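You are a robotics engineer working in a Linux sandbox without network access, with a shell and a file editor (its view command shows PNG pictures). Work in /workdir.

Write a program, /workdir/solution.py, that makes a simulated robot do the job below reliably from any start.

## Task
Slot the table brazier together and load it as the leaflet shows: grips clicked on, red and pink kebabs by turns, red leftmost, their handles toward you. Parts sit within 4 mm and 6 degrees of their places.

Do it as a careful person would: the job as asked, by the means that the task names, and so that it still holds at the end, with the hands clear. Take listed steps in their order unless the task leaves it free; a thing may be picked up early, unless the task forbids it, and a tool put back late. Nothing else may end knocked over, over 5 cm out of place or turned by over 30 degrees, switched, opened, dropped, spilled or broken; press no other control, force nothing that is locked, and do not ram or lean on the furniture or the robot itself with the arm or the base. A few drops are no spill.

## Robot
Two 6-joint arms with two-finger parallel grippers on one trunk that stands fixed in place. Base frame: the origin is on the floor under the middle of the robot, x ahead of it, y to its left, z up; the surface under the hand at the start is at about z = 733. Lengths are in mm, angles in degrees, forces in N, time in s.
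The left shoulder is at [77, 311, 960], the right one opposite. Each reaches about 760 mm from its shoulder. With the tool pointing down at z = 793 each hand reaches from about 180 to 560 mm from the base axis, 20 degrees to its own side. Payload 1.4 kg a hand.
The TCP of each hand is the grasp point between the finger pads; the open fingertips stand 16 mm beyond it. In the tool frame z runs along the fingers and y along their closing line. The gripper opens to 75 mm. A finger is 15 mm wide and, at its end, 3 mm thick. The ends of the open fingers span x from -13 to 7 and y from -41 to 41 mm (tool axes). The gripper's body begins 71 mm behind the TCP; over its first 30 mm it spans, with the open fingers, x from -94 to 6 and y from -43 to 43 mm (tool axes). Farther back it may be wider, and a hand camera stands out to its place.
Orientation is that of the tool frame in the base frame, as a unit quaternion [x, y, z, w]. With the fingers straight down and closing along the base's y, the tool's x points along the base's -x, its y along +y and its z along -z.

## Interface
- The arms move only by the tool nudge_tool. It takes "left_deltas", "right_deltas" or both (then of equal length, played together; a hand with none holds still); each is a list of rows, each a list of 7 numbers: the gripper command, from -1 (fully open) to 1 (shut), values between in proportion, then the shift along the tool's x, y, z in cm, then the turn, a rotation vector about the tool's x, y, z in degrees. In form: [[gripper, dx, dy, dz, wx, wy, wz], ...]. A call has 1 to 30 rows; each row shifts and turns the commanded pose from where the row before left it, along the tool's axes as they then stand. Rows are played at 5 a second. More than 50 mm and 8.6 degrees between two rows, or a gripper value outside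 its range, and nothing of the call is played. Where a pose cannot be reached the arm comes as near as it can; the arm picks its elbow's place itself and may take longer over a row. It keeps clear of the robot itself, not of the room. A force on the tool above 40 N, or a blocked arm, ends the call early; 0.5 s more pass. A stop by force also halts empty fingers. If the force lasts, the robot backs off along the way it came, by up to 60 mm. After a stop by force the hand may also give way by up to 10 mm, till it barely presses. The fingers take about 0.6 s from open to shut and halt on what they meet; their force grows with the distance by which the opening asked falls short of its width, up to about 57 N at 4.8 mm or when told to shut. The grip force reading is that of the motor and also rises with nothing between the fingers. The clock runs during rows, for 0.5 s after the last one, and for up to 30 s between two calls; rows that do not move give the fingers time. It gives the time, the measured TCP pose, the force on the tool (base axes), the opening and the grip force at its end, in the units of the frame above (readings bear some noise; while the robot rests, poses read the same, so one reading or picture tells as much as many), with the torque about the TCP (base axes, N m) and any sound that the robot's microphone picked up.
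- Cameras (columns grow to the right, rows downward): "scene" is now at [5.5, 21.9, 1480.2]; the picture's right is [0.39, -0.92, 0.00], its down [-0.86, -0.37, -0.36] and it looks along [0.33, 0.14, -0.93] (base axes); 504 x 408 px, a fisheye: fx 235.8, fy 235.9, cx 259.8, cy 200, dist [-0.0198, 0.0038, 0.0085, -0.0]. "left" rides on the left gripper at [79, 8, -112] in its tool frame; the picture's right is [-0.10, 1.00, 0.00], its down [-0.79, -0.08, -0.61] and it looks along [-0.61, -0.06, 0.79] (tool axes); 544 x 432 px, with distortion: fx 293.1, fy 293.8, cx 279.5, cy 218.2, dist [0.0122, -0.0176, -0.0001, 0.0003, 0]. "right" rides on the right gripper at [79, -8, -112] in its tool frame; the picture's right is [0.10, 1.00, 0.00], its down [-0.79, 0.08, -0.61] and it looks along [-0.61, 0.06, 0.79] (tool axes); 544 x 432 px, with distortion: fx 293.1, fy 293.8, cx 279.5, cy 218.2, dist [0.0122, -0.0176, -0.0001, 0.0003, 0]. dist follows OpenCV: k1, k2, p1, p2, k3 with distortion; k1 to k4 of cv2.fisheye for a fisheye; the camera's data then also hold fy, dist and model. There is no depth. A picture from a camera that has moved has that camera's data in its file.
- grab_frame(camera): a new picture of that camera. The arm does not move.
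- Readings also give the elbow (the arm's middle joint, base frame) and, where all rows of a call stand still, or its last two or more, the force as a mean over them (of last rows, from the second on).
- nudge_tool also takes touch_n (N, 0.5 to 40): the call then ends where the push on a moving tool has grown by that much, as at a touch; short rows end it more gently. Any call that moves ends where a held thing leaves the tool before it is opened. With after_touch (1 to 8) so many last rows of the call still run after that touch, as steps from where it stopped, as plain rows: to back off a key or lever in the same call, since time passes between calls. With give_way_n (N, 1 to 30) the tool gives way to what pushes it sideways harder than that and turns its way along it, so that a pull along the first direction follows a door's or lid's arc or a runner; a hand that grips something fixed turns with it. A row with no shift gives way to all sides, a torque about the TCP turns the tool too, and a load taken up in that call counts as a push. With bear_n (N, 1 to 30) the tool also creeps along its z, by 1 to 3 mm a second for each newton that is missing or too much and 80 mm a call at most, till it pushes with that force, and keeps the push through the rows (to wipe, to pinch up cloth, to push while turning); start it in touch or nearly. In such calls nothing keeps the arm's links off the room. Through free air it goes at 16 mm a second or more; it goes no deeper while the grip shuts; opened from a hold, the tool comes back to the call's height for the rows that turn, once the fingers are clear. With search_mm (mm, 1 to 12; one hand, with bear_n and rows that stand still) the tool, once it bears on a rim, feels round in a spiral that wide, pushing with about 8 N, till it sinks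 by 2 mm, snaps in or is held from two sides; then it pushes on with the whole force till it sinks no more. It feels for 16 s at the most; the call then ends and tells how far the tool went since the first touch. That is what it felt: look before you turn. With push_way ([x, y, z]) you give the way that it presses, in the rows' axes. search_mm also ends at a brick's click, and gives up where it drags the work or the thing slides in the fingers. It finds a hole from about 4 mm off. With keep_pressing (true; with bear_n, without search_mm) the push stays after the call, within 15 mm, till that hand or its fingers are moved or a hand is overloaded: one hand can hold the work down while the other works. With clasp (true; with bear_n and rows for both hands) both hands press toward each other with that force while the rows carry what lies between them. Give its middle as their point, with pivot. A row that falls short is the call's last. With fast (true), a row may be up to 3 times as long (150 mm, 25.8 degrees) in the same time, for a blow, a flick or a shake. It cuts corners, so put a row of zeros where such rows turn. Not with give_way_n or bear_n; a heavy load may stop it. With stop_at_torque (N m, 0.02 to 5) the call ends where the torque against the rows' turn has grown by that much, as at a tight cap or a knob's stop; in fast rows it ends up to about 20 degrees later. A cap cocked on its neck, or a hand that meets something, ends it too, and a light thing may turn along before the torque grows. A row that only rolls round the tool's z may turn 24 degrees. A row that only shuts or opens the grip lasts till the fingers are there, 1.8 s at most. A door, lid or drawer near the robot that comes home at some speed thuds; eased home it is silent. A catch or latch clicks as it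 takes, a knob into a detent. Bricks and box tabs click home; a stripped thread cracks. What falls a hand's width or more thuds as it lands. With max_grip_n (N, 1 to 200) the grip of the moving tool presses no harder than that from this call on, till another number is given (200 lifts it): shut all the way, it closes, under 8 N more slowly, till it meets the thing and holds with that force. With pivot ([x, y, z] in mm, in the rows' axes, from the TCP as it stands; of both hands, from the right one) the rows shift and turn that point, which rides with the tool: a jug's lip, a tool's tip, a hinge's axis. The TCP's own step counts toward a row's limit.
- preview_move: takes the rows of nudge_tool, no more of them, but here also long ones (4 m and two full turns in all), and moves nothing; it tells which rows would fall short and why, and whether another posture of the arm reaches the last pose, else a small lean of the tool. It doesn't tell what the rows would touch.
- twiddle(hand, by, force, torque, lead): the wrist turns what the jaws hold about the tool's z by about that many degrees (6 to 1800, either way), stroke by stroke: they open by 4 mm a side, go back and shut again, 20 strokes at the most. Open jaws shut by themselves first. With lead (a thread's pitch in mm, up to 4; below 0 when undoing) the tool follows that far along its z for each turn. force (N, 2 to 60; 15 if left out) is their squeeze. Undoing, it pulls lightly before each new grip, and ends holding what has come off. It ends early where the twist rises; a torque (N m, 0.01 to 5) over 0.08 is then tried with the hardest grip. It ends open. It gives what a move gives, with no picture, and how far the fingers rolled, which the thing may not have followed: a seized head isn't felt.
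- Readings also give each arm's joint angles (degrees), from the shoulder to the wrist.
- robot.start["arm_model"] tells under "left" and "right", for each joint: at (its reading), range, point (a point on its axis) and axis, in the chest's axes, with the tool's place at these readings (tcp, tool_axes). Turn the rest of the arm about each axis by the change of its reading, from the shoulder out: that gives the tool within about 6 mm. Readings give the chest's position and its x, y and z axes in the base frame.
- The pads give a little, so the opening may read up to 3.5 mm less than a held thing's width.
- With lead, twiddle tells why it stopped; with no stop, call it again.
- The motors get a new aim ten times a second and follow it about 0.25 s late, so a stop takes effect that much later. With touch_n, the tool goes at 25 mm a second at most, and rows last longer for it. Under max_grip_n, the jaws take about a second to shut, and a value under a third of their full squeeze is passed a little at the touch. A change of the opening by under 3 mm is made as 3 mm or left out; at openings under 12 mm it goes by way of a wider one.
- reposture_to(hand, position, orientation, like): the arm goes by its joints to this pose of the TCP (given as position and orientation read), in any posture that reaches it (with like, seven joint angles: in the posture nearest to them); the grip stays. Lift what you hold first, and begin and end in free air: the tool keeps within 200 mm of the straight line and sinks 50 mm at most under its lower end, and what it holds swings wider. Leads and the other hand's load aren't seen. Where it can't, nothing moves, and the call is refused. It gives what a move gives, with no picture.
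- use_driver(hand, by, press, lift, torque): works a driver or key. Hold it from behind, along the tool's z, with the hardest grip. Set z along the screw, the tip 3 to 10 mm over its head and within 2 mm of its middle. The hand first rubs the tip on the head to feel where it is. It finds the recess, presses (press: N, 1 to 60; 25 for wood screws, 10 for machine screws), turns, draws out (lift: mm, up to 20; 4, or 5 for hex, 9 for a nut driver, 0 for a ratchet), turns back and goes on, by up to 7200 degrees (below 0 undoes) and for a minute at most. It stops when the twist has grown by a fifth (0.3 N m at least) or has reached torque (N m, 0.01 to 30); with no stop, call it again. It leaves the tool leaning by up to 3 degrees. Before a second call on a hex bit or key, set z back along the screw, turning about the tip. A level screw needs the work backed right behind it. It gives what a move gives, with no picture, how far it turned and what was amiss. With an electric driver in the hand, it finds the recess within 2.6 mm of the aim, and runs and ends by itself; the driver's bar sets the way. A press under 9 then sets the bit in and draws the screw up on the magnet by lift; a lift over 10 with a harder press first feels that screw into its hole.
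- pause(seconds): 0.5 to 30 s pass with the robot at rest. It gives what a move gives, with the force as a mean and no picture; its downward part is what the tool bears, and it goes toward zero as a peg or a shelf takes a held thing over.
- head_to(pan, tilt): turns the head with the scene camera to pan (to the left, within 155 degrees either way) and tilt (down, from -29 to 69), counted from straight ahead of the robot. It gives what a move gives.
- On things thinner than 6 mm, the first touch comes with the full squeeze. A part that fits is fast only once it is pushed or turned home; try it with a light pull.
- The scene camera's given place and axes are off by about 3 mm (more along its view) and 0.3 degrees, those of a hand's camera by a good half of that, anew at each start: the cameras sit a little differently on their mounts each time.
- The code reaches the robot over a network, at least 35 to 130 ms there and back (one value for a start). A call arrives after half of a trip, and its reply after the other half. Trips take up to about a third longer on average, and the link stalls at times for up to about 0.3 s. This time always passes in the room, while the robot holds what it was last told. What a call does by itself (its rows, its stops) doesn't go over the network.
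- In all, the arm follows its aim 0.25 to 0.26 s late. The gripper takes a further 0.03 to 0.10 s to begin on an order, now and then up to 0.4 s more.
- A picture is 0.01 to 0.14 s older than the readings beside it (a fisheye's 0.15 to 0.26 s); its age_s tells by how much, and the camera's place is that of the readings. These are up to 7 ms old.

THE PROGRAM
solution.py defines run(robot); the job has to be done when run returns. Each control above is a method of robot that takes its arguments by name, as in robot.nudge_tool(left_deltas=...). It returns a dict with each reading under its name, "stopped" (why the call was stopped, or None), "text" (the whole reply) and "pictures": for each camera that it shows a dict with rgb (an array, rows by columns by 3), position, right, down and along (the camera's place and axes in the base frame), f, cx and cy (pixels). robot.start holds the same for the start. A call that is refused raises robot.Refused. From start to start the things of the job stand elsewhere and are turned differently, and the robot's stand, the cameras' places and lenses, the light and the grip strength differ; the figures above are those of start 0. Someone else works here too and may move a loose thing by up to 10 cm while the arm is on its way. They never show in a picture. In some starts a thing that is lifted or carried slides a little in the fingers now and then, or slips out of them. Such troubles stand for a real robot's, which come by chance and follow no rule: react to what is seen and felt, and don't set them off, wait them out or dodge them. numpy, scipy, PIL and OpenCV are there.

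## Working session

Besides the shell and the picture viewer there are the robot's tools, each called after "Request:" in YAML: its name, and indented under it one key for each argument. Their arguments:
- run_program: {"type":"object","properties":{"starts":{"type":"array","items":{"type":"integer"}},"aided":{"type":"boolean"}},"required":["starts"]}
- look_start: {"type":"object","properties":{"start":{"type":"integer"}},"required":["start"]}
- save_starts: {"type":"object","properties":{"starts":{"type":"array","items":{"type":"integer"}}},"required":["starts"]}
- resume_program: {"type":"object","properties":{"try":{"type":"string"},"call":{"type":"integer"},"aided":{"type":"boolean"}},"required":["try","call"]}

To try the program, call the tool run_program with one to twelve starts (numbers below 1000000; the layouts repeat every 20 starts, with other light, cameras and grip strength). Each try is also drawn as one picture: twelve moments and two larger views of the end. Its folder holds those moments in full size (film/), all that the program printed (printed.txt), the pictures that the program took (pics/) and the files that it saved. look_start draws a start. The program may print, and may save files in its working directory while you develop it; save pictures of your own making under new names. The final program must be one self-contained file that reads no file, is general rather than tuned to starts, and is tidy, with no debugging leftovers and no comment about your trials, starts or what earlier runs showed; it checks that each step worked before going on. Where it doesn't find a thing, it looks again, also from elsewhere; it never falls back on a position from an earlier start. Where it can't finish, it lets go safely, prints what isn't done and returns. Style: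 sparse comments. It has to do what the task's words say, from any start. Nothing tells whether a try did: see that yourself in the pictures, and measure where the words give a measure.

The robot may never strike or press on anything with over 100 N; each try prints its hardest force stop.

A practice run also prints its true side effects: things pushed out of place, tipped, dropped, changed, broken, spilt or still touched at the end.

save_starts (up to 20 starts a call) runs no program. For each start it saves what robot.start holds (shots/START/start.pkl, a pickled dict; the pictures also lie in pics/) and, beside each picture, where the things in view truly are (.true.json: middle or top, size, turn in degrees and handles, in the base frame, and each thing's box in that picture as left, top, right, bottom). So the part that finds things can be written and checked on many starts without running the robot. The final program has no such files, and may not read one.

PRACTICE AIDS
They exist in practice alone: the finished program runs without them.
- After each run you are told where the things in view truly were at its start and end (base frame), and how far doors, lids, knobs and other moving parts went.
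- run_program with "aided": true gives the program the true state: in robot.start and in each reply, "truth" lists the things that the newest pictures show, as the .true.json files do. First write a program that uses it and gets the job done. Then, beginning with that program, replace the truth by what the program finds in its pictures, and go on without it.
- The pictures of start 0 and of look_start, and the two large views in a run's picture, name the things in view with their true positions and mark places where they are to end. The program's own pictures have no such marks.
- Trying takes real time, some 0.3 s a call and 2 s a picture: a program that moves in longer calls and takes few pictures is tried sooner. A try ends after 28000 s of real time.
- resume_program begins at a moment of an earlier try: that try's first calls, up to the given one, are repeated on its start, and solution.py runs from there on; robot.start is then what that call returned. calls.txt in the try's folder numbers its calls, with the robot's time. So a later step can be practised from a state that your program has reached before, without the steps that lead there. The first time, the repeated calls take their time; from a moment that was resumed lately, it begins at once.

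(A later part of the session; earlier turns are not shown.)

```bash
cd /workdir; cat src/a_geometry.py src/b_shapes.py src/c_belief.py
```

```text
"""Assembles the table brazier and loads it. Lengths are in mm; poses are 4x4 matrices in the base frame."""
import copy
import functools
import itertools
from types import SimpleNamespace

import cv2
import numpy as np
from scipy.sparse import coo_matrix
from scipy.sparse.csgraph import dijkstra
from scipy.spatial import ConvexHull
from scipy.spatial.transform import Rotation

TABLE = 733.0
HANDS = ("left", "right")
SIDE = {"left": 1, "right": -1}
OTHER = {"left": "right", "right": "left"}
DEG = np.pi / 180
UP = np.array([0.0, 0.0, 1.0])


# ---------------------------------------------------------------- geometry

def norm(v):
    return np.linalg.norm(v, axis=-1)


def unit(v):
    v = np.asarray(v, float)
    return v / np.maximum(norm(v), 1e-9)[..., None]


def shift(x=0.0, y=0.0, z=0.0):
    p = np.stack(np.broadcast_arrays(x, y, z), -1)
    T = np.tile(np.eye(4), p.shape[:-1] + (1, 1))
    T[..., :3, 3] = p
    return T


def turn(axis, degrees):
    angle = np.asarray(degrees, float) * DEG
    i, j = {"x": (1, 2), "y": (2, 0), "z": (0, 1)}[axis]
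    T = np.tile(np.eye(4), angle.shape + (1, 1))
    T[..., i, i] = T[..., j, j] = np.cos(angle)
    T[..., j, i] = np.sin(angle)
    T[..., i, j] = -np.sin(angle)
    return T


def frame(x, y, z, origin=(0, 0, 0)):
    T = np.eye(4)
    T[:3] = np.column_stack([x, y, z, origin])
    return T


def inv(T):
    out = np.array(T)
    out[..., :3, :3] = np.swapaxes(T[..., :3, :3], -1, -2)
    out[..., :3, 3] = -np.einsum("...ji,...j->...i", T[..., :3, :3], T[..., :3, 3])
    return out


def carry(T, points):
    """Points (n, 3) moved by one pose or by a stack of poses."""
    return np.asarray(points, float) @ np.swapaxes(T[..., :3, :3], -1, -2) + T[..., None, :3, 3]


def from_vector(v):
    """Pose from a shift and a rotation vector in degrees."""
    v = np.asarray(v, float)
    T = shift(v[..., 0], v[..., 1], v[..., 2])
    T[..., :3, :3] = Rotation.from_rotvec(v[..., 3:] * DEG).as_matrix()
    return T


def to_vector(T):
    return np.concatenate([T[..., :3, 3], Rotation.from_matrix(T[..., :3, :3]).as_rotvec() / DEG], -1)


def gap(A, B):
    """Distance and angle between two poses."""
    v = to_vector(inv(A) @ B)
    return norm(v[..., :3]), norm(v[..., 3:])


def adjoint(T):
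    """Takes a small motion given in frame T to the frame that T is given in."""
    R, p = T[:3, :3], T[:3, 3]
    return np.block([[R, DEG * np.cross(p, R.T).T], [np.zeros((3, 3)), R]])


def heading(T):
    return np.arctan2(T[..., 1, 0], T[..., 0, 0]) / DEG


def wrap(degrees, period=360):
    return (degrees + period / 2) % period - period / 2


def grid(*values):
    return [g.ravel() for g in np.meshgrid(*values, indexing="ij")]


# ---------------------------------------------------------------- arm

LIMITS = np.array([[-148, -88, -80, -88, -88, -118], [148, 118, 85, 88, 88, 118]], float)
UPPER_ARM, FOREARM, WRIST, HAND = 264.0, (245.0, 60.0), 74.0, (44.0, 166.3)
LINKS = [("z", None), ("y", shift(20)), ("y", shift(z=UPPER_ARM)), ("y", shift(FOREARM[0], 0, FOREARM[1])),
         ("z", shift(WRIST)), ("x", shift())]
FLANGE = turn("y", 90) @ shift(HAND[0], 0, HAND[1])
DOWN = turn("y", 180)


def shoulder(hand):
    return np.array([60.0, 300.0 * SIDE[hand], 960.0])


def chain(hand, joints):
    """Frames of the six joints, then of the tool."""
    T, frames = shift(*shoulder(hand)), []
    for k, (axis, link) in enumerate(LINKS):
        T = (T if link is None else T @ link) @ turn(axis, joints[..., k])
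        frames.append(T)
    return frames + [T @ FLANGE]


def forward(hand, joints):
    return chain(hand, joints)[-1]


def backward(hand, T):
    """Joint angles for tool poses, and how much farther the arm could stretch."""
    F = T @ inv(FLANGE)
    w = F[..., :3, 3] - shoulder(hand)
    pan = np.arctan2(w[..., 1], w[..., 0]) / DEG
    M = turn("z", -pan) @ F
    pitch = np.arctan2(-M[..., 2, 0], M[..., 0, 0])
    r = np.hypot(w[..., 0], w[..., 1]) - 20 - WRIST * np.cos(pitch)
    z = w[..., 2] + WRIST * np.sin(pitch)
    fore = np.hypot(*FOREARM)
    cosine = (r * r + z * z - UPPER_ARM ** 2 - fore ** 2) / (2 * UPPER_ARM * fore)
    bend = np.arccos(np.clip(cosine, -1, 1))
    lift = np.arctan2(r, z) - np.arctan2(fore * np.sin(bend), UPPER_ARM + fore * np.cos(bend))
    elbow = bend - np.arctan2(*FOREARM)
    joints = np.stack([pan * DEG, lift, elbow, pitch - lift - elbow, np.arcsin(np.clip(M[..., 1, 0], -1, 1)),
                       np.arctan2(-M[..., 1, 2], M[..., 1, 1])], -1) / DEG
    return joints, UPPER_ARM + fore - np.hypot(r, z)


ARM_RADII = np.array([55, 55, 55, 50, 48, 45, 42, 40, 38, 36])


def arm_spheres(hand, tools):
    """Centres of the balls that cover an arm."""
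    frames = chain(hand, backward(hand, tools)[0])
    o = [f[..., :3, 3] for f in frames]
    motor = o[4] + 75 * frames[4][..., :3, 2]
    return np.stack([(2 * o[1] + o[2]) / 3, (o[1] + 2 * o[2]) / 3, o[2], (3 * o[2] + o[3]) / 4, (o[2] + o[3]) / 2,
                     (o[2] + 3 * o[3]) / 4, o[3], (o[3] + o[4]) / 2, o[4], motor], -2)
from a_geometry import *  # DEV


# ---------------------------------------------------------------- shapes

# Log brightness, log red/green and log green/blue, relative to the table top.
WOOD, DARK, BROWN, RED, PINK, WHITE, ANY = range(7)
COLOURS = np.array([[0, 0, 0], [-0.8, -0.18, -0.33], [-0.4, 0.11, -0.04], [-0.45, 0.5, -0.3], [0.15, 0.05, -0.26],
                    [0.12, -0.18, -0.27], [0, 0, 0]])
UPRIGHT = turn("x", 90)
LENGTHWISE = frame((0, 1, 0), (0, 0, 1), (1, 0, 0))


class Shape:
    """Convex solids, for collisions and hiding, and the edges that a camera can see."""

    def __init__(self):
        self.solids, self.lines, self.slack = [], [], 0.35

    def solid(self, points, colour):
        self.solids.append((np.asarray(points, float), colour))

    def block(self, xs, ys, zs, colour, edges=False):
        self.solid(list(itertools.product(xs, ys, zs)), colour)
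        if edges:
            self.prism([(xs[0], ys[0]), (xs[1], ys[0]), (xs[1], ys[1]), (xs[0], ys[1])], zs, colour)

    def line(self, a, b, normals, colour, widths=(99, 99)):
        self.lines.append((np.array(a, float), np.array(b, float), unit(normals), widths, colour, self.slack))

    def prism(self, outline, span, colour, at=np.eye(4), solid=False, ends=(0, 1), face=99, creases=True):
        """Edges of an outline, drawn out along z of `at`. The material lies to the left of the outline."""
        a = np.array(outline, float)
        loops = [carry(at, np.c_[a, np.full(len(a), z)]) for z in span]
        step = np.roll(loops[0], -1, 0) - loops[0]
        axis, depth = at[:3, 2], span[1] - span[0]
        out = unit(np.cross(step, axis))
        for i in range(len(a)):
            for end in ends:
                self.line(loops[end][i], loops[end][i] + step[i], (out[i], axis * (2 * end - 1)), colour,
                          (depth, face))
            if depth > 6:
                self.line(loops[0][i], loops[1][i], (out[i - 1], out[i]), colour,
                          norm(step[[i - 1, i]]) * creases)
        if solid:
            self.solid(np.vstack(loops), colour)

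    def finish(self, spacing=12.0):
        self.hulls = [hull(points.tobytes(), spacing) for points, _ in self.solids]
        self.planes = np.vstack([planes for planes, _ in self.hulls])
        self.counts = np.array([len(planes) for planes, _ in self.hulls])
        self.colours = np.array([colour for _, colour in self.solids])
        self.skin = np.vstack([skin for _, skin in self.hulls])
        self.corners = np.vstack([points for points, _ in self.solids])
        self.middle = (self.corners.min(0) + self.corners.max(0)) / 2
        self.radius = norm(self.corners - self.middle).max()
        rows = []
        for k, (a, b, normals, widths, colour, slack) in enumerate(self.lines):
            length = norm(b - a)
            n = int(np.clip(length / 3, 1, 6 + length / 10))
            rows += [np.r_[a + (b - a) * (i + 0.75) / (n + 0.5), (b - a) / length, normals.ravel(), widths,
                           length / n, colour, k + slack / 10] for i in range(n)]
        self.samples = np.array(rows).reshape(-1, 17)
        return self


@functools.lru_cache(maxsize=4000)
def hull(raw, spacing):
    """Face planes of a convex solid, and points spread over its edges and faces."""
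    points = np.frombuffer(raw).reshape(-1, 3)
    convex = ConvexHull(points)
    planes = convex.equations[np.unique(convex.equations.round(3), axis=0, return_index=True)[1]]
    skin = [points]
    pairs = {tuple(sorted(pair)) for face in convex.simplices for pair in itertools.combinations(face, 2)}
    for i, j in sorted(pairs):
        faces = (np.abs(points[[i, j]] @ planes[:, :3].T + planes[:, 3]) < 0.05).all(0).sum()
        n = int(norm(points[i] - points[j]) / (spacing if faces > 1 else 2 * spacing))
        skin.append(np.linspace(points[i], points[j], n + 2)[1:-1])
    skin = np.vstack(skin)
    extra = skin[len(points):]
    extra = extra[np.unique((extra / (0.6 * spacing)).round(), axis=0, return_index=True)[1]]
    return planes, np.vstack([points, extra])


def mirrored(half):
    return half + [(-x, z) for x, z in half[::-1]]


def rounded(x, y, r):
    quarter = [(x - r + r * np.cos(t * DEG), y - r + r * np.sin(t * DEG)) for t in (0, 30, 60, 90)]
    return mirrored([(a, -b) for a, b in quarter[::-1]] + quarter)


def circle(r, n, x=0.0, y=0.0, phase=0.0):
    t = (phase + np.arange(n) * 360 / n) * DEG
    return np.c_[x + r * np.cos(t), y + r * np.sin(t)]


FLOOR, END_X, SIDE_Y, LEDGE, TAB_TOP, SIDE_RISE, NOTCH = 9.0, 122.0, 65.0, 35.0, 125.0, 30.0, 67.0
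NOTCHES = (-95, -57, -19, 19, 57, 95)


def base_shape():
    s = Shape()
    s.block((-148, 148), (-100.5, 100.5), (4, FLOOR), DARK)
    s.prism(rounded(150, 102.5, 10), (12, 17.3), DARK, ends=(1,), face=0)
    for a in (1, -1):
        s.block((-144, 144), sorted((a * 98.5, a * 102.5)), (5.5, 17.3), DARK)
        s.block(sorted((a * 146, a * 150)), (-96, 96), (5.5, 17.3), DARK)
        for b in (1, -1):
            x0, x1 = a * END_X - 8, a * END_X + 8
            s.block((x0, x1), sorted((b * 70, b * 97)), (FLOOR, 29), ANY)
            for x, out in ((x0, -1), (x1, 1)):
                s.line((x, b * 70, 29), (x, b * 97, 29), ((out, 0, 0), UP), ANY, (25, 4))
            s.line((x0, b * 97, 29), (x1, b * 97, 29), ((0, b, 0), UP), ANY, (25, 4))
    s.slack = 1.3
    s.prism(rounded(150, 102.5, 10), (10, 15), DARK, ends=(0,))
    return s.finish(20)


def end_plate_shape():
    s = Shape()
    s.prism(mirrored([(90, 0), (90, 91), (86, 95), (70, 95), (67, 92), (67, 60), (63, 60), (63, 92), (60, 95),
                      (15, 95), (15, 121), (11, TAB_TOP)]), (-1.5, 1.5), DARK, UPRIGHT)
    for xs, zs in [((-90, 90), (0, 60)), ((-63, 63), (60, 95)), ((67, 90), (60, 95)), ((-90, -67), (60, 95)),
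                   ((-15, 15), (95, TAB_TOP))]:
        s.block(xs, (-1.5, 1.5), zs, DARK)
    s.block((-45, 45), (-16, 16), (LEDGE - 4, LEDGE), DARK, edges=True)
    return s.finish()


def side_plate_shape():
    s = Shape()
    half = [(117, 0), (120, 3), (120, 30), (124, 30), (124, 3), (127, 0), (140, 0), (140, 71), (136, 75)]
    for x in NOTCHES[:2:-1]:
        half += [(x + 9, 75), (x + 6, NOTCH), (x - 6, NOTCH), (x - 9, 75)]
    s.prism(mirrored(half), (-1.5, 1.5), ANY, UPRIGHT)
    for x in range(-90, 91, 30):
        s.prism(circle(4.5, 8, x, 28)[::-1], (-1.5, 1.5), ANY, UPRIGHT)
    for xs, zs in [((-120, 120), (0, 30)), ((124, 140), (0, 30)), ((-140, -124), (0, 30)), ((-140, 140), (30, NOTCH))]:
        s.block(xs, (-1.5, 1.5), zs, ANY)
    for a, b in zip((-148,) + NOTCHES, NOTCHES + (148,)):
        s.block((a + 8, b - 8), (-1.5, 1.5), (NOTCH, 75), ANY)
    return s.finish()


def grate_shape():
    s = Shape()
    s.prism(mirrored([(114.5, -59), (114.5, 59)]), (0, 4), DARK, face=7)
    bars = np.linspace(-55.5, 55.5, 9)
    for y in bars:
        s.block((-114.5, 114.5), (y - 3.5, y + 3.5), (0, 4), DARK)
    for x in (-110.5, 0, 110.5):
        s.block((x - 4, x + 4), (-59, 59), (0, 4), DARK)
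    for a in (1, -1):
        x0, x1 = sorted((a * 4, a * 106.5))
        for y0, y1 in zip(bars[:-1] + 3.5, bars[1:] - 3.5):
            s.prism([(x0, y0), (x0, y1), (x1, y1), (x1, y0)], (0, 4), DARK, face=7)
        for y in (-24, 24):
            s.block(sorted((a * 37, a * 99)), (y - 2, y + 2), (4, 12), DARK)
    s.block((-3, 3), (-14, 14), (4, 32), DARK, edges=True)
    return s.finish(20)


def briquette_shape():
    s = Shape()
    s.prism(circle(18, 6), (-43, 43), DARK, LENGTHWISE, solid=True)
    return s.finish()


def grip_shape():
    s = Shape()
    s.prism(mirrored([(29.6, 0.4), (29.6, 25.6)]), (-6.1, 6.1), BROWN, UPRIGHT, solid=True)
    return s.finish(8)


def kebab_shape(meat):
    s = Shape()
    s.block((-159.6, -96), (-7.3, 7.3), (-5.3, 5.3), BROWN, edges=True)
    for xs in ((-96, -48), (48, 89.5)):
        s.block(xs, (-4.8, 4.8), (-1, 1), ANY, edges=True)
    s.slack = 1.3
    s.prism(circle(13.4, 10), (-52, 52), meat, LENGTHWISE, solid=True, ends=(), face=0, creases=False)
    return s.finish()


def tray_shape():
    s = Shape()
    s.block((-142, 142), (-149, 149), (0, 4), WHITE)
    s.slack = 1.2
    s.prism(rounded(144, 151, 14), (3, 10), WHITE, face=0)
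    for a in (1, -1):
        s.block((-138, 138), sorted((a * 147, a * 151)), (0, 11), WHITE)
        s.block(sorted((a * 140, a * 144)), (-145, 145), (0, 11), WHITE)
    return s.finish(30)


RACK_PITCH, RACK_FLOOR = 55.0, 6.0


def rack_shape():
    s = Shape()
    for x in (-40, 40):
        s.block((x - 9, x + 9), (-28, 3 * RACK_PITCH + 28), (0, RACK_FLOOR), ANY)
        for k in range(4):
            s.block((x - 9, x + 9), (k * RACK_PITCH - 11, k * RACK_PITCH + 11), (RACK_FLOOR, 22), ANY)
    return s.finish(30)


def leaflet_shape():
    s = Shape()
    s.prism(mirrored([(210, 0), (210, 306)]), (-5, 0), WHITE, turn("x", 59), solid=True, ends=(1,))
    s.solid([(x, y, z) for x in (-210, 210) for y, z in ((5, 0), (160, 0), (160, 250))], WHITE)
    return s.finish(60)


SHAPES = dict(base=base_shape(), end_plate=end_plate_shape(), side_plate=side_plate_shape(), grate=grate_shape(),
              briquette=briquette_shape(), grip=grip_shape(), red_kebab=kebab_shape(RED),
              pink_kebab=kebab_shape(PINK), tray=tray_shape(), rack=rack_shape(), leaflet=leaflet_shape())

# Corners of the finger on the +y side, with its pad at y = 0.
FINGER_OUTER = np.array([[6.4, 2.2, 16], [6.2, 6.9, -9.7], [7.3, 18.5, -41.5], [7.8, 22.1, -51.7]])
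FINGER_BACK = np.array([[-5.2, 0, 15.8], [-17.6, 0, 1.6], [-33.4, 1.2, -14.5]])


@functools.lru_cache(maxsize=200)
def hand_shape(hand, opening):
    s = Shape()
    for a in (1, -1):
        def moved(points):
            return (np.array(points, float) + (0, opening / 2, 0)) * (1, a, 1)
        s.solid(moved([(x, y, z) for z, thick, back in ((16, 3, -5.5), (-10, 6.5, -33))
                       for x in (6.5, back) for y in (0, thick)]), DARK)
        s.solid(moved([(x, y, z) for z, thick, back in ((-10, 6.5, -33), (-53, 23, -80))
                       for x in (6.5, back) for y in (0, thick)]), DARK)
        s.solid(moved(list(itertools.product((-94, 6.5), (-35 if a == SIDE[hand] else 2, 23), (-70, -53)))), DARK)
        for p, q in zip(FINGER_OUTER, FINGER_OUTER[1:]):
            s.line(*moved([p, q]), ((1, 0, 0), (0, a, 0.2)), DARK)
        for p, q in zip(FINGER_BACK, FINGER_BACK[1:]):
            s.line(*moved([p, q]), ((0, -a, 0), (-0.7, 0, 0.7)), DARK)
    s.block((-94, 10), (-43, 43), (-82, -68), DARK)
    s.block((-94, -73), (-20, 20), (-103, -82), DARK)
    s.solid([(x, y, z) for x, y in circle(31, 8, -44) for z in (-195, -82)], DARK)
    s.body = len(s.solids)
    s.block((73, 99), (8 * SIDE[hand] - 13, 8 * SIDE[hand] + 13), (-132, -106), DARK)
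    s.block((-15, 73), (-8, 8), (-145, -125), DARK)
    return s.finish(10)
from b_shapes import *  # DEV


# ---------------------------------------------------------------- belief

CAMERA_PLACE = {"left": (79, 7.7, -112), "right": (79, -7.7, -112)}
ARM_ERRORS = dict(zero=[0.7, 0.7, 0.7, 2.4, 2.4, 3.6], sag=[0.04, 0.08, 0.3, 0.6], stand=[15, 15, 12, 0.5, 1.1, 0.01],
                  play=[0.08, 0.08, 0.08, 0.1, 0.1, 0.1], mount=[1.2, 1.2, 1.9, 0.2, 0.2, 0.2])
SAG = np.array([0.05, 0.03, 0.55, 0.8])
MASS = dict(end_plate=(0.45, (0, 0, 47)), side_plate=(0.45, (0, 0, 37)), grate=(0.45, (0, 0, 3)),
            briquette=(0.07, (0, 0, 0)), red_kebab=(0.08, (-10, 0, 0)), pink_kebab=(0.08, (-10, 0, 0)))


class Belief:
    """Extended Kalman filter over the errors of arms and cameras and the poses of all things."""

    def __init__(self):
        self.x, self.P, self.blocks = np.zeros(0), np.zeros((0, 0)), {}
        self.things, self.joints, self.opening, self.mounts = {}, {}, {}, {}
        self.pressing = dict.fromkeys(HANDS, 0.0)
        self.fence, self.floor = np.array([-600.0, 800.0]), TABLE
        for hand in HANDS:
            for part, sigma in ARM_ERRORS.items():
                self.renew((hand, part), sigma)
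            usual = shift(400, 250 * SIDE[hand], 850) @ DOWN
            self.joints[hand] = backward(hand, usual)[0]
            self.constrain(hand, None, usual, [6, 6, 6, 99, 99, 99])
        self.renew(("scene", "mount"), [3, 3, 5, 0.35, 0.35, 0.35])

    def renew(self, key, sigma):
        if key not in self.blocks:
            self.blocks[key] = slice(len(self.x), len(self.x) + len(sigma))
            self.x, self.P = np.pad(self.x, (0, len(sigma))), np.pad(self.P, (0, len(sigma)))
        b = self.blocks[key]
        self.x[b] = self.P[b] = self.P[:, b] = 0
        self.P[b, b] = np.diag(np.square(sigma))

    def value(self, *key):
        return self.x[self.blocks[key]]

    def read(self, hand, tool, opening):
        joints = backward(hand, tool)[0]
        moved = np.abs(joints - self.joints[hand])
        keep = np.exp(-moved / 20 - moved.sum() / 200)
        b = self.blocks[hand, "play"]
        self.x[b] *= keep
        self.P[b] *= keep[:, None]
        self.P[:, b] *= keep
        self.P[b, b] += np.diag((1 - keep ** 2) * np.square(ARM_ERRORS["play"]))
        self.joints[hand], self.opening[hand] = joints, opening

    def held(self, hand):
        return [name for name, thing in self.things.items() if thing.parent == hand]

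    def torques(self, hand, joints, links=True):
        """Torque on the joints from pressing down, from what the hand holds and perhaps from the arm itself, N m."""
        frames = chain(hand, joints)
        origin = [f[..., :3, 3] for f in frames]
        masses = [(1, 1.0, (origin[1] + origin[2]) / 2), (2, 1.2, (origin[2] + origin[3]) / 2),
                  (3, 0.6, origin[4]), (5, 0.7, carry(frames[6], [(-38, 0, -95)])[..., 0, :])] * links
        masses.append((5, -self.pressing[hand] / 9.81, carry(frames[6], [(0, 0, 10)])[..., 0, :]))
        for name in self.held(hand):
            thing = self.things[name]
            mass, point = MASS.get(thing.kind, (0, (0, 0, 0)))
            masses.append((5, mass, carry(frames[6] @ thing.local, [point])[..., 0, :]))
        out = np.zeros_like(joints)
        for k in range(1, 6):
            axis = frames[k][..., :3, "xyz".index(LINKS[k][0])]
            for link, mass, p in masses:
                if link >= k:
                    lever = p - origin[k]
                    out[..., k] += 0.00981 * mass * (lever[..., 0] * axis[..., 1] - lever[..., 1] * axis[..., 0])
        return out

    def joint_error(self, hand, joints):
        torque = self.torques(hand, joints)[..., 1:5]
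        error = np.zeros_like(joints) + self.value(hand, "zero") + self.value(hand, "play")
        error[..., 1:5] += torque * (SAG + self.value(hand, "sag"))
        return error, torque

    def stand(self, hand):
        return shift(*shoulder(hand)) @ from_vector(self.value(hand, "stand")) @ shift(*-shoulder(hand))

    def true_tool(self, hand, joints):
        return self.stand(hand) @ forward(hand, joints + self.joint_error(hand, joints)[0])

    def solve(self, hand, T):
        """Motor angles that put the tool truly at T, and the degrees to spare."""
        true, stretch = backward(hand, inv(self.stand(hand)) @ T)
        joints = true - self.joint_error(hand, true)[0]
        joints = true - self.joint_error(hand, joints)[0]
        limit = np.minimum(joints - LIMITS[0], LIMITS[1] - joints).min(-1)
        return joints, np.minimum(limit, stretch / 2)

    def locate(self, name):
        """Pose of a hand, camera or thing, and how it moves with the state."""
        G = np.zeros((6, len(self.x)))
        if name is None:
            return np.eye(4), G
        if name in HANDS:
            error, torque = self.joint_error(name, self.joints[name])
            frames = self.stand(name) @ np.array(chain(name, self.joints[name] + error))
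            twists = np.column_stack([adjoint(f)[:, 3 + "xyz".index(link[0])] for f, link in zip(frames, LINKS)])
            G[:, self.blocks[name, "zero"]] = G[:, self.blocks[name, "play"]] = twists
            G[:, self.blocks[name, "sag"]] = twists[:, 1:5] * torque
            G[:, self.blocks[name, "stand"]] = adjoint(shift(*frames[0][:3, 3]))
            return frames[6], G
        if name in self.things:
            parent, local, key = self.things[name].parent, self.things[name].local, (name,)
        else:
            parent, local, key = name[0] if name[0] in HANDS else None, self.mounts[name[0]], name
        T, G = self.locate(parent)
        T = T @ local
        G[:, self.blocks[key]] += adjoint(T @ shift(*self.value(*key)[:3]))
        return T @ from_vector(self.value(*key)), G

    def pose(self, name):
        return self.locate(name)[0]

    def shape(self, name):
        if name in HANDS:
            return hand_shape(name, round(4 * self.opening[name]) / 4)
        return SHAPES[self.things[name].kind]

    def named(self, *kinds):
        return [name for name, thing in self.things.items() if thing.kind in kinds]

    def put(self, name, kind, T, sigma, parent=None):
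        """Starts a thing afresh at T (given in the parent's frame), with deviations along its own axes."""
        self.things[name] = SimpleNamespace(kind=kind, parent=parent, local=np.array(T))
        self.renew((name,), sigma)

    def attach(self, name, parent):
        (T, G), (F, H), b = self.locate(name), self.locate(parent), self.blocks[name,]
        A = np.eye(len(self.x))
        A[b] = adjoint(inv(T)) @ (G - H)
        self.P = A @ self.P @ A.T
        self.x[b] = 0
        self.things[name].parent, self.things[name].local = parent, inv(F) @ T

    def loosen(self, name, sigma, axes=None):
        """Allows for a motion of the thing, along its own axes or along those of the pose `axes`."""
        A = np.eye(6) if axes is None else adjoint(inv(self.pose(name)) @ axes)
        b = self.blocks[name,]
        self.P[b, b] += A @ np.diag(np.square(sigma)) @ A.T

    def relative(self, name, other, at=np.eye(4)):
        """Pose of `name` seen from `other`, and its Jacobian along the axes of `at` on `name`."""
        (T, G), (F, H) = self.locate(name), self.locate(other)
        return inv(F) @ T @ at, adjoint(inv(T @ at)) @ (G - H)

    def spread(self, name, other=None, at=np.eye(4)):
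        H = self.relative(name, other, at)[1]
        return np.sqrt(np.maximum(np.diag(H @ self.P @ H.T), 0))

    def constrain(self, name, other, wanted, sigma, at=np.eye(4)):
        """Takes in that frame `at` on the thing stands at `wanted` on the other, within sigma."""
        T, H = self.relative(name, other, at)
        K = self.P @ H.T @ np.linalg.inv(H @ self.P @ H.T + np.diag(np.square(sigma)))
        self.x += K @ to_vector(inv(T) @ wanted)
        self.P -= K @ H @ self.P
        self.P = (self.P + self.P.T) / 2

    def solids(self, names, near=None, reach=0.0):
        """Face planes of the named things' solids, perhaps only of things near some points."""
        parts = []
        for name in names:
            T, s = self.pose(name), self.shape(name)
            if near is None or norm(near - carry(T, [s.middle])).min() < s.radius + reach:
                parts.append((s.planes @ inv(T), s.counts, s.colours, np.full(len(s.counts), name)))
        if not parts:
            return None
        planes, counts, colours, owners = (np.concatenate(column) for column in zip(*parts))
        return SimpleNamespace(planes=planes, starts=np.cumsum(counts) - counts, counts=counts, colours=colours,
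                               owners=owners)
```

```bash
cd /workdir; cat src/d_vision.py src/e_search.py
```

```text
from c_belief import *  # DEV


# ---------------------------------------------------------------- vision

TO_RGB = np.array([[1, 1, 1], [2 / 3, -1 / 3, -1 / 3], [1 / 3, 1 / 3, -2 / 3]])
TO_COLOUR = np.linalg.inv(TO_RGB)
# Brightness, hue and saturation, weighted so that shadows count for little.
METRIC = np.array([[0.8, 0, 0], [0, 4.5, 0.8], [0, -2.25, 1.6]])
TO_FEATURE = (TO_COLOUR @ METRIC).astype(np.float32)


def sample(image, uv):
    flat = np.asarray(uv, np.float32).reshape(-1, 2)
    maps = np.pad(flat, ((0, -len(flat) % 1024), (0, 0))).reshape(-1, 1024, 2)
    out = cv2.remap(image, maps, None, cv2.INTER_LINEAR, borderMode=cv2.BORDER_REPLICATE)
    return out.reshape(-1, *image.shape[2:])[:len(flat)].reshape(uv.shape[:-1] + image.shape[2:])


class View:
    """One picture with its lens."""

    def __init__(self, camera, picture):
        self.camera, self.key = camera, (camera, "mount")
        self.rgb = np.ascontiguousarray(picture["rgb"], np.float32)
        self.log = np.log(self.rgb + 8)
        self.features = self.log @ TO_FEATURE
        self.size = np.array(self.rgb.shape[1::-1])
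        self.focal = np.array([picture["f"], picture.get("fy", picture["f"])], float)
        self.centre = np.array([picture["cx"], picture["cy"]], float)
        self.dist = np.r_[picture.get("dist", []), np.zeros(5)]
        self.fisheye = "fish" in str(picture.get("model"))

    def project(self, X):
        """Pixels of points given in the camera's frame."""
        k = self.dist
        if self.fisheye:
            r = np.maximum(norm(X[..., :2]), 1e-6)
            t = np.minimum(np.arctan2(r, X[..., 2]), 1.5)
            xy = X[..., :2] * (t * (1 + k[0] * t ** 2 + k[1] * t ** 4 + k[2] * t ** 6 + k[3] * t ** 8) / r)[..., None]
        else:
            x, y = np.moveaxis(np.clip(X[..., :2] / np.maximum(X[..., 2:], 1e-3), -50, 50), -1, 0)
            r = np.minimum(x * x + y * y, 2)
            f = 1 + k[0] * r + k[1] * r ** 2 + k[4] * r ** 3
            xy = np.stack([x * f + 2 * k[2] * x * y + k[3] * (r + 2 * x * x),
                           y * f + 2 * k[3] * x * y + k[2] * (r + 2 * y * y)], -1)
        return xy * self.focal + self.centre

    def inside(self, uv, border=5):
        return ((uv > border) & (uv < self.size - 1 - border)).all(-1)


def cast(belief, camera, eye, points, skip=(), grow=1.5):
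    """For rays from the eye through the points: where each enters and leaves each solid (1 is the point)."""
    names = [n for n in list(belief.things) + list(HANDS) if n not in skip]
    S = belief.solids(names)
    pad = np.repeat(np.where(np.isin(S.owners, HANDS), grow, -0.3), S.counts)
    room = (pad - S.planes @ np.r_[eye, 1]).astype(np.float32)
    slope = (points - eye).astype(np.float32) @ S.planes[:, :3].T.astype(np.float32)
    t = room / np.where(np.abs(slope) < 1e-6, np.float32(1e-6), slope)
    enter = np.maximum.reduceat(np.where(slope <= -1e-6, t, np.float32(-1e6)), S.starts, 1)
    leave = np.minimum.reduceat(np.where(slope > -1e-6, t, np.float32(1e6)), S.starts, 1)
    hit = (enter < leave) & (leave > 0)
    if camera in HANDS:
        hit[:, np.flatnonzero(S.owners == camera)[belief.shape(camera).body:]] = False
    return np.where(hit, enter, np.inf), leave, S


def behind_arms(belief, camera, eye, points):
    balls = np.vstack([arm_spheres(hand, belief.pose(hand)) for hand in HANDS if hand != camera]) - eye
    rays = unit(points - eye)
    along = np.clip(rays @ balls.T, 0, norm(points - eye)[:, None])
    return (norm(along[..., None] * rays[:, None] - balls) < np.resize(ARM_RADII, len(balls))).any(1)


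def visible_edges(belief, view, names):
    """Points on the things' edges that the camera should see, with the contrast expected across each."""
    if not names:
        return None
    C = belief.pose(view.key)
    eye, rows = C[:3, 3], []
    for k, name in enumerate(names):
        T, s = belief.pose(name), belief.shape(name).samples
        X = carry(T, s[:, :3])
        along, n1, n2 = (s[:, i:i + 3] @ T[:3, :3].T for i in (3, 6, 9))
        ray, scale = unit(eye - X), view.focal[0] / norm(eye - X)
        f1, f2 = (n1 * ray).sum(1), (n2 * ray).sum(1)
        crease = (f1 > 0) & (f2 > 0)
        keep = np.where(crease, np.minimum(f1 * s[:, 12], f2 * s[:, 13]) * scale > 3, np.maximum(f1, f2) > 0)
        keep &= view.inside(view.project(carry(inv(C), X))) & (np.abs((along * ray).sum(1)) < 0.97)
        rows.append(np.c_[s, X, along, n1 + n2, scale, crease, np.full(len(s), k)][keep])
    rows = np.vstack(rows)
    if not len(rows):
        return None
    X, owner = rows[:, 17:20], rows[:, 28].astype(int)
    enter, leave, S = cast(belief, view.camera, eye, X)
    depth = norm(X - eye)[:, None]
    own = S.owners == np.array(names)[owner][:, None]
    ahead = (enter - 1) * depth < -1.0
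    blocking = ahead & ~(own & (((1 - leave) * depth < 1) & ((leave - enter) * depth < 8)
                                | np.isin(S.owners, HANDS)))
    behind = np.where(ahead | (own & ((enter - 1) * depth < 5)), np.inf, enter)
    to_table = (TABLE - eye[2]) / np.minimum(X[:, 2] - eye[2], -1e-6)
    foot = eye + (X - eye) * to_table[:, None]
    ground = np.where((np.abs(foot[:, 0] - 530) < 320) & (np.abs(foot[:, 1]) < 650), WOOD, ANY)
    backdrop = np.where(behind.min(1) < to_table, S.colours[behind.argmin(1)], ground)
    colour = rows[:, 15].astype(int)
    contrast = (COLOURS[backdrop] - COLOURS[colour]) @ METRIC
    contrast[(rows[:, 27] > 0) | (backdrop == ANY) | (colour == ANY) | (norm(contrast) < 0.4)] = 0
    keep = ~blocking.any(1) & ~behind_arms(belief, view.camera, eye, X)
    if not keep.any():
        return None
    rows, X, owner = rows[keep], X[keep], owner[keep]
    uv = view.project(carry(inv(C), X))
    tangent = view.project(carry(inv(C), X + rows[:, 20:23])) - uv
    across = unit(tangent)[:, ::-1] * (1, -1)
    across *= np.where(((view.project(carry(inv(C), X + rows[:, 23:26])) - uv) * across).sum(1) < 0, -1, 1)[:, None]
    pixels = norm(tangent) * rows[:, 14]
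    line = np.unique(owner * 10000 + rows[:, 16], return_inverse=True)[1]
    length = np.bincount(line, pixels)[line]
    count = pixels / length * np.minimum(length / 10, np.sqrt(length / 10))
    return SimpleNamespace(names=names, owner=owner, local=rows[:, :3], across=across, contrast=contrast[keep],
                           count=count, sigma=np.hypot(0.4, rows[:, 16] % 1 * 10 * rows[:, 26]), line=rows[:, 16], uv=uv)


def linearise(belief, view, E, basis):
    """Pixels of the edge points, and their derivatives along the columns of a basis of the state."""
    C, camera = belief.locate(view.key)
    uv, D = np.zeros((len(E.owner), 2)), np.zeros((len(E.owner), 2, basis.shape[1]))
    for k, name in enumerate(E.names):
        mine = E.owner == k
        if mine.any():
            T, G = belief.locate(name)
            X = carry(inv(C) @ T, E.local[mine])
            twist = adjoint(inv(C)) @ (G - camera) @ basis
            uv[mine] = view.project(X)
            lens = np.stack([view.project(X + 0.1 * e) - uv[mine] for e in np.eye(3)], -1) * 10
            D[mine] = lens @ (twist[:3] + DEG * np.cross(twist[3:].T, X[:, None]).transpose(0, 2, 1))
    return uv, D


def rough_matches(view, E, uv, D):
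    """Annealed random search for steps that lay the edges on the picture's; the best few that differ."""
    rng = np.random.default_rng(0)
    _, reach, axes = np.linalg.svd(D.reshape(-1, D.shape[2]) / np.sqrt(len(uv)), full_matrices=False)
    if reach[0] < 1.0:
        return np.zeros((1, D.shape[2]))
    axes, reach = axes[reach > 0.5][:8], reach[reach > 0.5][:8]
    weight = E.count * np.where(norm(E.contrast) > 0, 1, 0.6)
    pick = np.searchsorted(np.cumsum(weight), (np.arange(200) + 0.5) * weight.sum() / 200)
    pick, times = np.unique(pick, return_counts=True)
    weight = times / 200 * min(weight.sum(), 40) * 1.5
    move = (D[pick] @ axes.T).astype(np.float32).reshape(-1, len(axes))
    signed, way = norm(E.contrast[pick]) > 0, (unit(E.contrast[pick]) / 0.35).astype(np.float32)
    scale = float(np.clip(reach[0] / 3, 1.3, 7))
    z = rng.normal(size=(int(np.clip(60 * np.prod(1 + reach / scale), 400, 9000)), len(axes))) * 1.25
    z[0] = 0
    while True:
        soft = cv2.GaussianBlur(view.features, (0, 0), scale * 0.55)
        at = uv[pick].astype(np.float32) + (z.astype(np.float32) @ move.T).reshape(len(z), -1, 2)
        off = (E.across[pick] * scale).astype(np.float32)
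        step = sample(soft, at + off) - sample(soft, at - off)
        fit = np.tanh(np.where(signed, np.einsum("pnc,nc->pn", step, way),
                               np.sqrt(np.einsum("pnc,pnc->pn", step, step)) / 0.35))
        z = z[np.argsort(0.35 * (z ** 2).sum(1) - fit @ weight)]
        best = []
        while len(z) and len(best) < 30:
            best.append(z[0])
            z = z[norm((z - z[0]) * reach) > (2.0 if scale == 1 else 0.8 * scale)]
        if scale == 1:
            return np.array(best[:4]) @ axes
        scale = max(scale / 1.45, 1)
        z = np.repeat(best, 8 + 120 // np.arange(2, len(best) + 2), 0)
        z = np.vstack([best, z + rng.normal(size=z.shape) * np.minimum(scale / reach / 2, 0.6)])


def find_peaks(view, E, uv):
    """Offsets and strengths of the picture's edges across each model edge."""
    t = np.arange(-6, 6.01, 0.5)
    along = E.across[:, ::-1] * (1, -1)
    at = uv[:, None] + t[:, None] * E.across[:, None]
    profile = sum(sample(view.rgb, at + s * along[:, None]) for s in (-1.5, -0.5, 0.5, 1.5)) / 4
    slope = (profile[:, 3:] - profile[:, :-3]) / (profile.mean(1, keepdims=True) + 12) @ TO_FEATURE
    signed = (norm(E.contrast) > 0)[:, None]
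    r = np.where(signed, (slope * unit(E.contrast)[:, None]).sum(2), norm(slope))
    a, b, c = r[:, :-2], r[:, 1:-1], r[:, 2:]
    offset = t[1:-4] + 0.75 + 0.25 * (a - c) / np.minimum(a - 2 * b + c, -1e-6)
    strength = np.clip((b - np.where(signed, 0.04, 0.07)) / np.maximum(0.15, 0.7 * b.max(1, keepdims=True)), 0, 1)
    peak = (b > a) & (b >= c)
    return np.where(peak, offset, 99), np.where(peak, strength, 0)


def refine(belief, view, E, start, basis, z):
    """Robust least squares from one rough match."""
    for widths in ((1.8, 1.5, 1.3), (1.3, 1.1, 1.0), (1.0, 0.9, 0.9)):
        belief.x = start + basis @ z
        if widths[0] > 1.5:
            E = visible_edges(belief, view, E.names) or E
        uv, D = linearise(belief, view, E, basis)
        J = np.einsum("nk,nkr->nr", E.across, D)
        offset, strength = find_peaks(view, E, uv)
        origin, index = z, np.arange(len(uv))
        for width in widths:
            miss = offset - (J @ (z - origin))[:, None]
            match = strength / (1 + (miss / (width * E.sigma[:, None] / 0.6)) ** 2) ** 2
            best = match.argmax(1)
            weight = match[index, best] * E.count / E.sigma ** 2
            information = np.eye(len(z)) + (J.T * weight) @ J
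            z = np.linalg.solve(information, (J.T * weight) @ (offset[index, best] + J @ origin))
    agree = (np.minimum(2 * strength, 1) * (np.abs(miss) < 2 * E.sigma[:, None])).max(1)
    share = E.count * np.where(norm(E.contrast) > 0, 1, 0.5)
    close = (agree + match[index, best]) @ share / share.sum() / 2
    return SimpleNamespace(z=z, spread=np.linalg.inv(information), seen=E.count.sum(), close=close,
                           quality=agree @ share / share.sum())


def fit(belief, view, names, least=0.55):
    """Lays the things' edges on the picture and updates the belief if they agree."""
    E = visible_edges(belief, view, names)
    if E is None or E.count.sum() < 3:
        return SimpleNamespace(ok=False, seen=0.0, quality=0.0, step=0.0)
    H = np.vstack([belief.relative(name, view.key)[1] for name in names])
    variance, axes = np.linalg.eigh(H @ belief.P @ H.T)
    basis = belief.P @ H.T @ (axes[:, variance > 1e-6] / np.sqrt(variance[variance > 1e-6]))
    start, seen = belief.x.copy(), E.count.sum()
    modes = [refine(belief, view, E, start, basis, z) for z in rough_matches(view, E, *linearise(belief, view, E, basis))]
    score = np.array([min(10 + 1.5 * seen, 70) * m.close * min(m.seen / seen, 1) ** 0.3 - m.z @ m.z / 2 for m in modes])
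    best, odds = modes[score.argmax()], np.exp(score - score.max())
    best.step = norm(best.z)
    best.ok = best.quality > least and best.step < 6.5
    belief.x = start + basis @ best.z * best.ok
    if best.ok:
        doubt = sum(p * np.outer(m.z - best.z, m.z - best.z) for p, m in zip(odds / odds.sum(), modes))
        belief.P -= basis @ (np.eye(len(best.z)) - best.spread - doubt) @ basis.T
    return best


def track(belief, view, name, slack=None):
    """Fits a thing where it is believed to be and, if that agrees badly, with more freedom."""
    before = belief.x.copy(), belief.P.copy()
    tight = fit(belief, view, [name])
    if slack is None or tight.seen < 8 or tight.quality > 0.78:
        return tight
    after = belief.x, belief.P
    belief.x, belief.P = before
    belief.loosen(name, *slack)
    loose = fit(belief, view, [name])
    if loose.ok and loose.quality > tight.quality + 0.1 and loose.seen > 0.6 * tight.seen:
        return loose
    belief.x, belief.P = after
    return tight
from d_vision import *  # DEV


# ---------------------------------------------------------------- search

BRASS, BARS = ANY, ANY + 1
PALETTE = np.vstack([COLOURS[:ANY] @ METRIC, (-0.25, -0.1, 0.03)])
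DECK = np.array([152.0, 412.0, 895.0])
GROUNDS = dict(tray=[WHITE], leaflet=[WHITE, DARK, BARS, BRASS], base=[DARK, BARS, BRASS], grate=[DARK, BARS, BRASS], rack=[BRASS])
TILTS = dict(grip=(0, 90), end_plate=(0, 99), side_plate=(90,))
RAISED = dict(red_kebab=5, pink_kebab=5, base=4, racked_sides=RACK_FLOOR)


def slab(xs, ys, zs, colour):
    return np.array(list(itertools.product(xs, ys, zs)), float), colour


OUTLINES = {kind: [solid for solid in shape.solids if solid[1] != ANY] for kind, shape in SHAPES.items()}
OUTLINES.update(leaflet=OUTLINES["leaflet"][:1], grate=[slab((-114, 114), (-59, 59), (0, 4), BARS)],
                side_plate=[slab((-140, 140), (-1.5, 1.5), (0, 72), BRASS)],
                racked_sides=[slab((-140, 140), (y - 1.5, y + 1.5), (0, 72), BRASS) for y in (0, RACK_PITCH)])


def square(size):
    return np.ones((size, size), np.uint8)


def ramp(value, low, high):
    return np.clip((value - low) / (high - low), 0, 1)


def on_table(points):
    return (np.abs(points[..., 0] - 500) < 320) & (np.abs(points[..., 1] - 20) < 570)


def table_spots(height):
    return np.column_stack(grid(np.arange(180, 820, 5.0), np.arange(-550, 590, 5.0), height))


def paint(mask, view, points):
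    uv = view.project(points[points[:, 2] > 15])
    if len(uv) > 2:
        cv2.fillConvexPoly(mask, cv2.convexHull(np.clip(uv, -2000, 2000).round().astype(np.int32)), 1)


def silhouette(belief, view, camera, names, grow):
    mask = np.zeros(view.size[::-1], np.uint8)
    for name in names:
        T, s = inv(camera) @ belief.pose(name), belief.shape(name)
        for _, skin in s.hulls[:s.body if name == view.camera else None]:
            paint(mask, view, carry(T, skin))
    return cv2.dilate(mask, square(2 * grow + 1))


class Snapshot:
    """A picture sorted by colour, with the place that it was taken from."""

    def __init__(self, belief, view):
        self.view, self.pose = view, belief.pose(view.key)
        self.hidden = self.mask(belief, HANDS, 4)
        self.paint(self.hidden, np.column_stack(grid((0, DECK[0]), np.linspace(-DECK[1], DECK[1], 9), DECK[2])))
        for hand in set(HANDS) - {view.camera}:
            for ball, radius in zip(arm_spheres(hand, belief.pose(hand)), ARM_RADII):
                self.paint(self.hidden, ball + np.vstack([np.eye(3), -np.eye(3)]) * radius * 1.2)
        features = view.features - self.wood(self.hidden | self.mask(belief, belief.things))
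        light = features[..., 0].copy()
        features[..., 0] = np.clip(light, -0.7, 0.2)
        miss = norm((features[..., None, :] - PALETTE) / (0.2, 0.3, 0.2)) ** 2
        odds = np.exp((miss.min(-1, keepdims=True) - miss) / 2)
        like = list(np.moveaxis(odds / odds.sum(-1, keepdims=True), -1, 0))
        like[DARK] = np.maximum(like[DARK] + like[WHITE] * ramp(light, -0.05, -0.25), ramp(light, -0.45, -0.6) / 2)
        reach = 2 * int(view.focal[0] * 14 / (self.pose[2, 3] - TABLE)) + 1
        like[WHITE] = cv2.morphologyEx(like[WHITE], cv2.MORPH_CLOSE, square(reach + 4))
        _, hue, saturation = np.moveaxis(cv2.blur(features, (3, 3)), -1, 0)
        like[BRASS] = ramp(light, -0.05, -0.18) * ramp(hue, 0.16, 0.04) * ramp(np.abs(saturation), 0.4, 0.25)
        like[BRASS] -= cv2.morphologyEx(like[BRASS], cv2.MORPH_OPEN, square(4 * reach))
        stripes = cv2.blur(np.abs(light - cv2.blur(light, (reach // 2 | 1,) * 2)), (reach, reach))
        like.append(ramp(stripes, 0.05, 0.15) * (cv2.blur(light, (reach, reach)) < -0.3))
        self.like = np.dstack(like).astype(np.float32)

    def wood(self, covered):
        """The colour of the bare table, as it varies over the picture."""
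        features, table = self.view.features, np.zeros_like(covered)
        for y in range(-520, 560, 120):
            self.paint(table, np.column_stack(grid(np.linspace(220, 800, 6), (y, y + 120), TABLE)))
        bare = table > covered
        ground = features[bare] if bare.sum() > 100 else features.reshape(-1, 3)
        wood = np.median(ground[ground[:, 2] >= np.median(ground[:, 2])], 0)
        size = int(self.view.focal[0] * 170 / (self.pose[2, 3] - TABLE))
        for scale in (4 * size, size, size, size):
            weight = (bare * np.exp(-norm((features - wood - (0.08, 0, 0)) / (0.25, 0.2, 0.2)) ** 2) + 1e-4)[..., None]
            sums = np.dstack([weight * np.where(weight > 1e-3, features, wood), weight]).astype(np.float32)
            sums = cv2.blur(cv2.blur(sums, (scale, scale)), (scale, scale))
            wood = sums[..., :3] / sums[..., 3:]
        return wood

    def lookup(self, image, points, outside=0, channel=slice(None)):
        local = carry(inv(self.pose).astype(points.dtype), points)
        uv = np.clip(self.view.project(local) + 1.5, 0, self.view.size + 1).astype(int)
        return np.pad(image, ((1, 1), (1, 1), (0, 0)), constant_values=outside)[uv[..., 1], uv[..., 0], channel]

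    def paint(self, mask, points):
        paint(mask, self.view, carry(inv(self.pose), points))

    def mask(self, belief, names, grow=1):
        return silhouette(belief, self.view, self.pose, names, grow)

    def evidence(self, belief):
        """For each pixel and colour: 1 where it shows, -1 where it doesn't, 0 where known things leave it open."""
        out = 2 * self.like - 1
        for name, thing in belief.things.items():
            covered = self.mask(belief, [name], 2 if thing.kind in GROUNDS else 1) > 0
            out[covered] = np.maximum(out[covered], 0) * ~np.isin(range(BARS + 1), GROUNDS.get(thing.kind, range(BARS + 1)))
        out[self.hidden > 0] = 0
        return out


@functools.lru_cache
def faces(kind, count):
    """Points spread evenly over a thing's faces, with the outward area and the colour that each stands for."""
    triangles = [(points[simplex], plane[:3], colour) for points, colour in OUTLINES[kind]
                 for convex in [ConvexHull(points)] for simplex, plane in zip(convex.simplices, convex.equations)]
    corners, normals, colours = map(np.array, zip(*triangles))
    areas = np.cumsum(norm(np.cross(corners[:, 1] - corners[:, 0], corners[:, 2] - corners[:, 0])) / 2)
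    k = np.searchsorted(areas, (np.arange(count) + 0.5) / count * areas[-1])
    shares = np.diff(np.sort(np.outer(np.arange(count), (0.7549, 0.5698)) % 1), prepend=0, append=1)
    return np.einsum("ni,nij->nj", shares, corners[k]), normals[k] * areas[-1] / count, colours[k]


def coverage(shots, kind, poses, count, size=1.0):
    """Area of the thing that lies on its colours less the area that does not, and the whole area, over all views."""
    points, areas, colours = faces(kind, count)
    middle = points.mean(0)
    X = carry(poses, middle + size * (points - middle)).astype(np.float32)
    score = whole = 0
    for shot, evidence in shots:
        facing = np.maximum(unit(carry(inv(poses), shot.pose[None, :3, 3])[:, 0] - middle) @ areas.T, 0) * size ** 2
        score, whole = score + (facing * shot.lookup(evidence, X, channel=colours)).sum(1), whole + facing.sum(1)
    return score, whole


def propose(belief, snapshots, kind, rng, free=False, count=3000):
    """Poses in which a thing of this kind best explains the pictures, each with the share of it that shows.
    It rests on the table or, if free, may lean on something."""
    shots = [(shot, shot.evidence(belief)) for shot in snapshots]
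    corners = np.vstack([points for points, _ in OUTLINES[kind]])
    middle, floor = (corners.min(0) + corners.max(0)) / 2, TABLE + RAISED.get(kind, 0)
    tilts = rng.choice(TILTS.get(kind, [0]), count) + free * rng.normal(0, 25, count) * rng.integers(2, size=count)
    poses = turn("z", rng.uniform(0, 360, count)) @ turn("x", tilts) @ shift(*-middle)
    spots, colour = table_spots(floor + middle[2]), OUTLINES[kind][-1][1]
    odds = np.maximum(sum(shot.lookup(evidence, spots, channel=colour) for shot, evidence in shots), 0) ** 2 + 1e-6
    poses = shift(*spots[rng.choice(len(spots), count, p=odds.astype(float) / odds.astype(float).sum())].T) @ poses
    radius, freedom = norm(corners - middle).max(), np.array([1, 1, free, free, free, 1])
    box = np.array(list(itertools.product(*zip(corners.min(0), corners.max(0)))))
    for scale in (20, 14, 10, 7, 5, 3.5, 2.5, 1.5, 1):
        low = carry(poses, corners)[..., 2].min(1) - floor
        poses = shift(z=(np.clip(low, 0, 25) * free if scale < 20 else 0) - low) @ poses
        score, whole = coverage(shots, kind, poses, 120 if scale > 7 else 400)
        fill = score / whole
        if kind in ("briquette", "grip"):
            score = 1.45 * score - 0.45 * coverage(shots, kind, poses, 120, 1.8)[0]
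        if kind in ("racked_sides", "end_plate"):
            score = score * fill ** 2
        order = np.argsort(-score * on_table(carry(poses, [middle])[:, 0]))
        marks, best = carry(poses, box), []
        while len(order) and len(best) < (30 if scale > 7 else 10):
            best.append(order[0])
            order = order[norm(marks[order] - marks[order[0]]).max(1) > 20]
        if scale == 1:
            return [(poses[k], fill[k]) for k in best if score[k] > 0.6 * score[best[0]] and fill[k] > 0.1]
        seeds = poses[np.repeat(best, 12 + 150 // np.arange(2, len(best) + 2))]
        steps = rng.normal(size=(len(seeds), 6)) * freedom * np.repeat((scale, 1.3 * scale / radius / DEG), 3)
        pivots = shift(*carry(seeds, [middle])[:, 0].T)
        poses = np.vstack([poses[best], pivots @ from_vector(steps * rng.uniform(0.2, 1, (len(seeds), 1))) @ inv(pivots) @ seeds])


def enter(belief, name, kind, T, far=5.0, leaning=False):
    """Puts a thing into the belief at a pose that is good to about `far`."""
    belief.put(name, kind, T, [0.01] * 6)
    angle = far / SHAPES[kind].radius / DEG
    sigma = [far, far, far, angle, angle, angle] if leaning else [far, far, 0.5, 0.3, 0.3, angle]
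    belief.loosen(name, sigma, shift(*carry(T, [SHAPES[kind].middle])[0]))


def lay(belief, name, kind, T):
    """Enters a thing found on the table, or the rack with its two side plates. Returns the names to check."""
    if kind != "racked_sides":
        enter(belief, name, kind, T)
        return [name]
    if heading(T) > 0:
        T = T @ shift(0, RACK_PITCH) @ turn("z", 180)
    enter(belief, "rack", "rack", shift(z=-RACK_FLOOR) @ T, 14)
    names = ["side_plate1", "side_plate2"]
    for k, name in enumerate(names):
        belief.put(name, "side_plate", shift(0, k * RACK_PITCH, RACK_FLOOR), [3, 0.7, 0.5, 1, 0.2, 0.4], "rack")
        belief.attach(name, None)
    return names


def adopt(belief, view, name, kind, candidates):
    """Enters a thing at the candidate pose whose edges agree best with the picture. Returns whether any did."""
    trials = []
    for T, fill in candidates:
        trial = copy.deepcopy(belief)
        score = fill + fit(trial, view, lay(trial, name, kind, T), 0.45).quality
        print('   ',kind,round(fill,2),round(score-fill,2),T[:3,3]) if VERB else 0  # DEV
        trials += [(score, trial)] * int(score > 0.85)
        if score > 1.4:
            break
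    if trials:
        vars(belief).update(vars(max(trials, key=lambda trial: trial[0])[1]))
    return bool(trials)


def spot(belief, shot, name, kind, rng):
    return adopt(belief, shot.view, name, kind, propose(belief, [shot], kind, rng)[:4])
VERB=0  # DEV


def place_end_plates(belief, shots, names, rng):
    for name in names * len(names):
        belief.things.pop(name, None)
        for T, fill in propose(belief, shots, "end_plate", rng, True)[:1]:
            enter(belief, name, "end_plate", T, 3, True)


def pocket_side(belief, view, name):
    """Above 0 if the grey cheek that marks a grip's pocket shows where it is believed to be, below 0 if opposite."""
    T = inv(belief.pose(view.key)) @ belief.pose(name)
    facing = unit(inv(T)[:3, 3])[1]
    x, z = grid((-25, -21, -10, -5, 0, 5, 10, 21, 25), (3, 5, 7, 19, 21, 23))
    redness = sample(view.log, view.project(carry(T, np.c_[x, np.full(len(x), 6.5 * np.sign(facing)), z]))) @ (1, -0.3, -0.3)
    return abs(facing) * redness @ (np.where(np.abs(x) < 15, 1 / 15, -1 / 12) * np.sign(z - 13))
```

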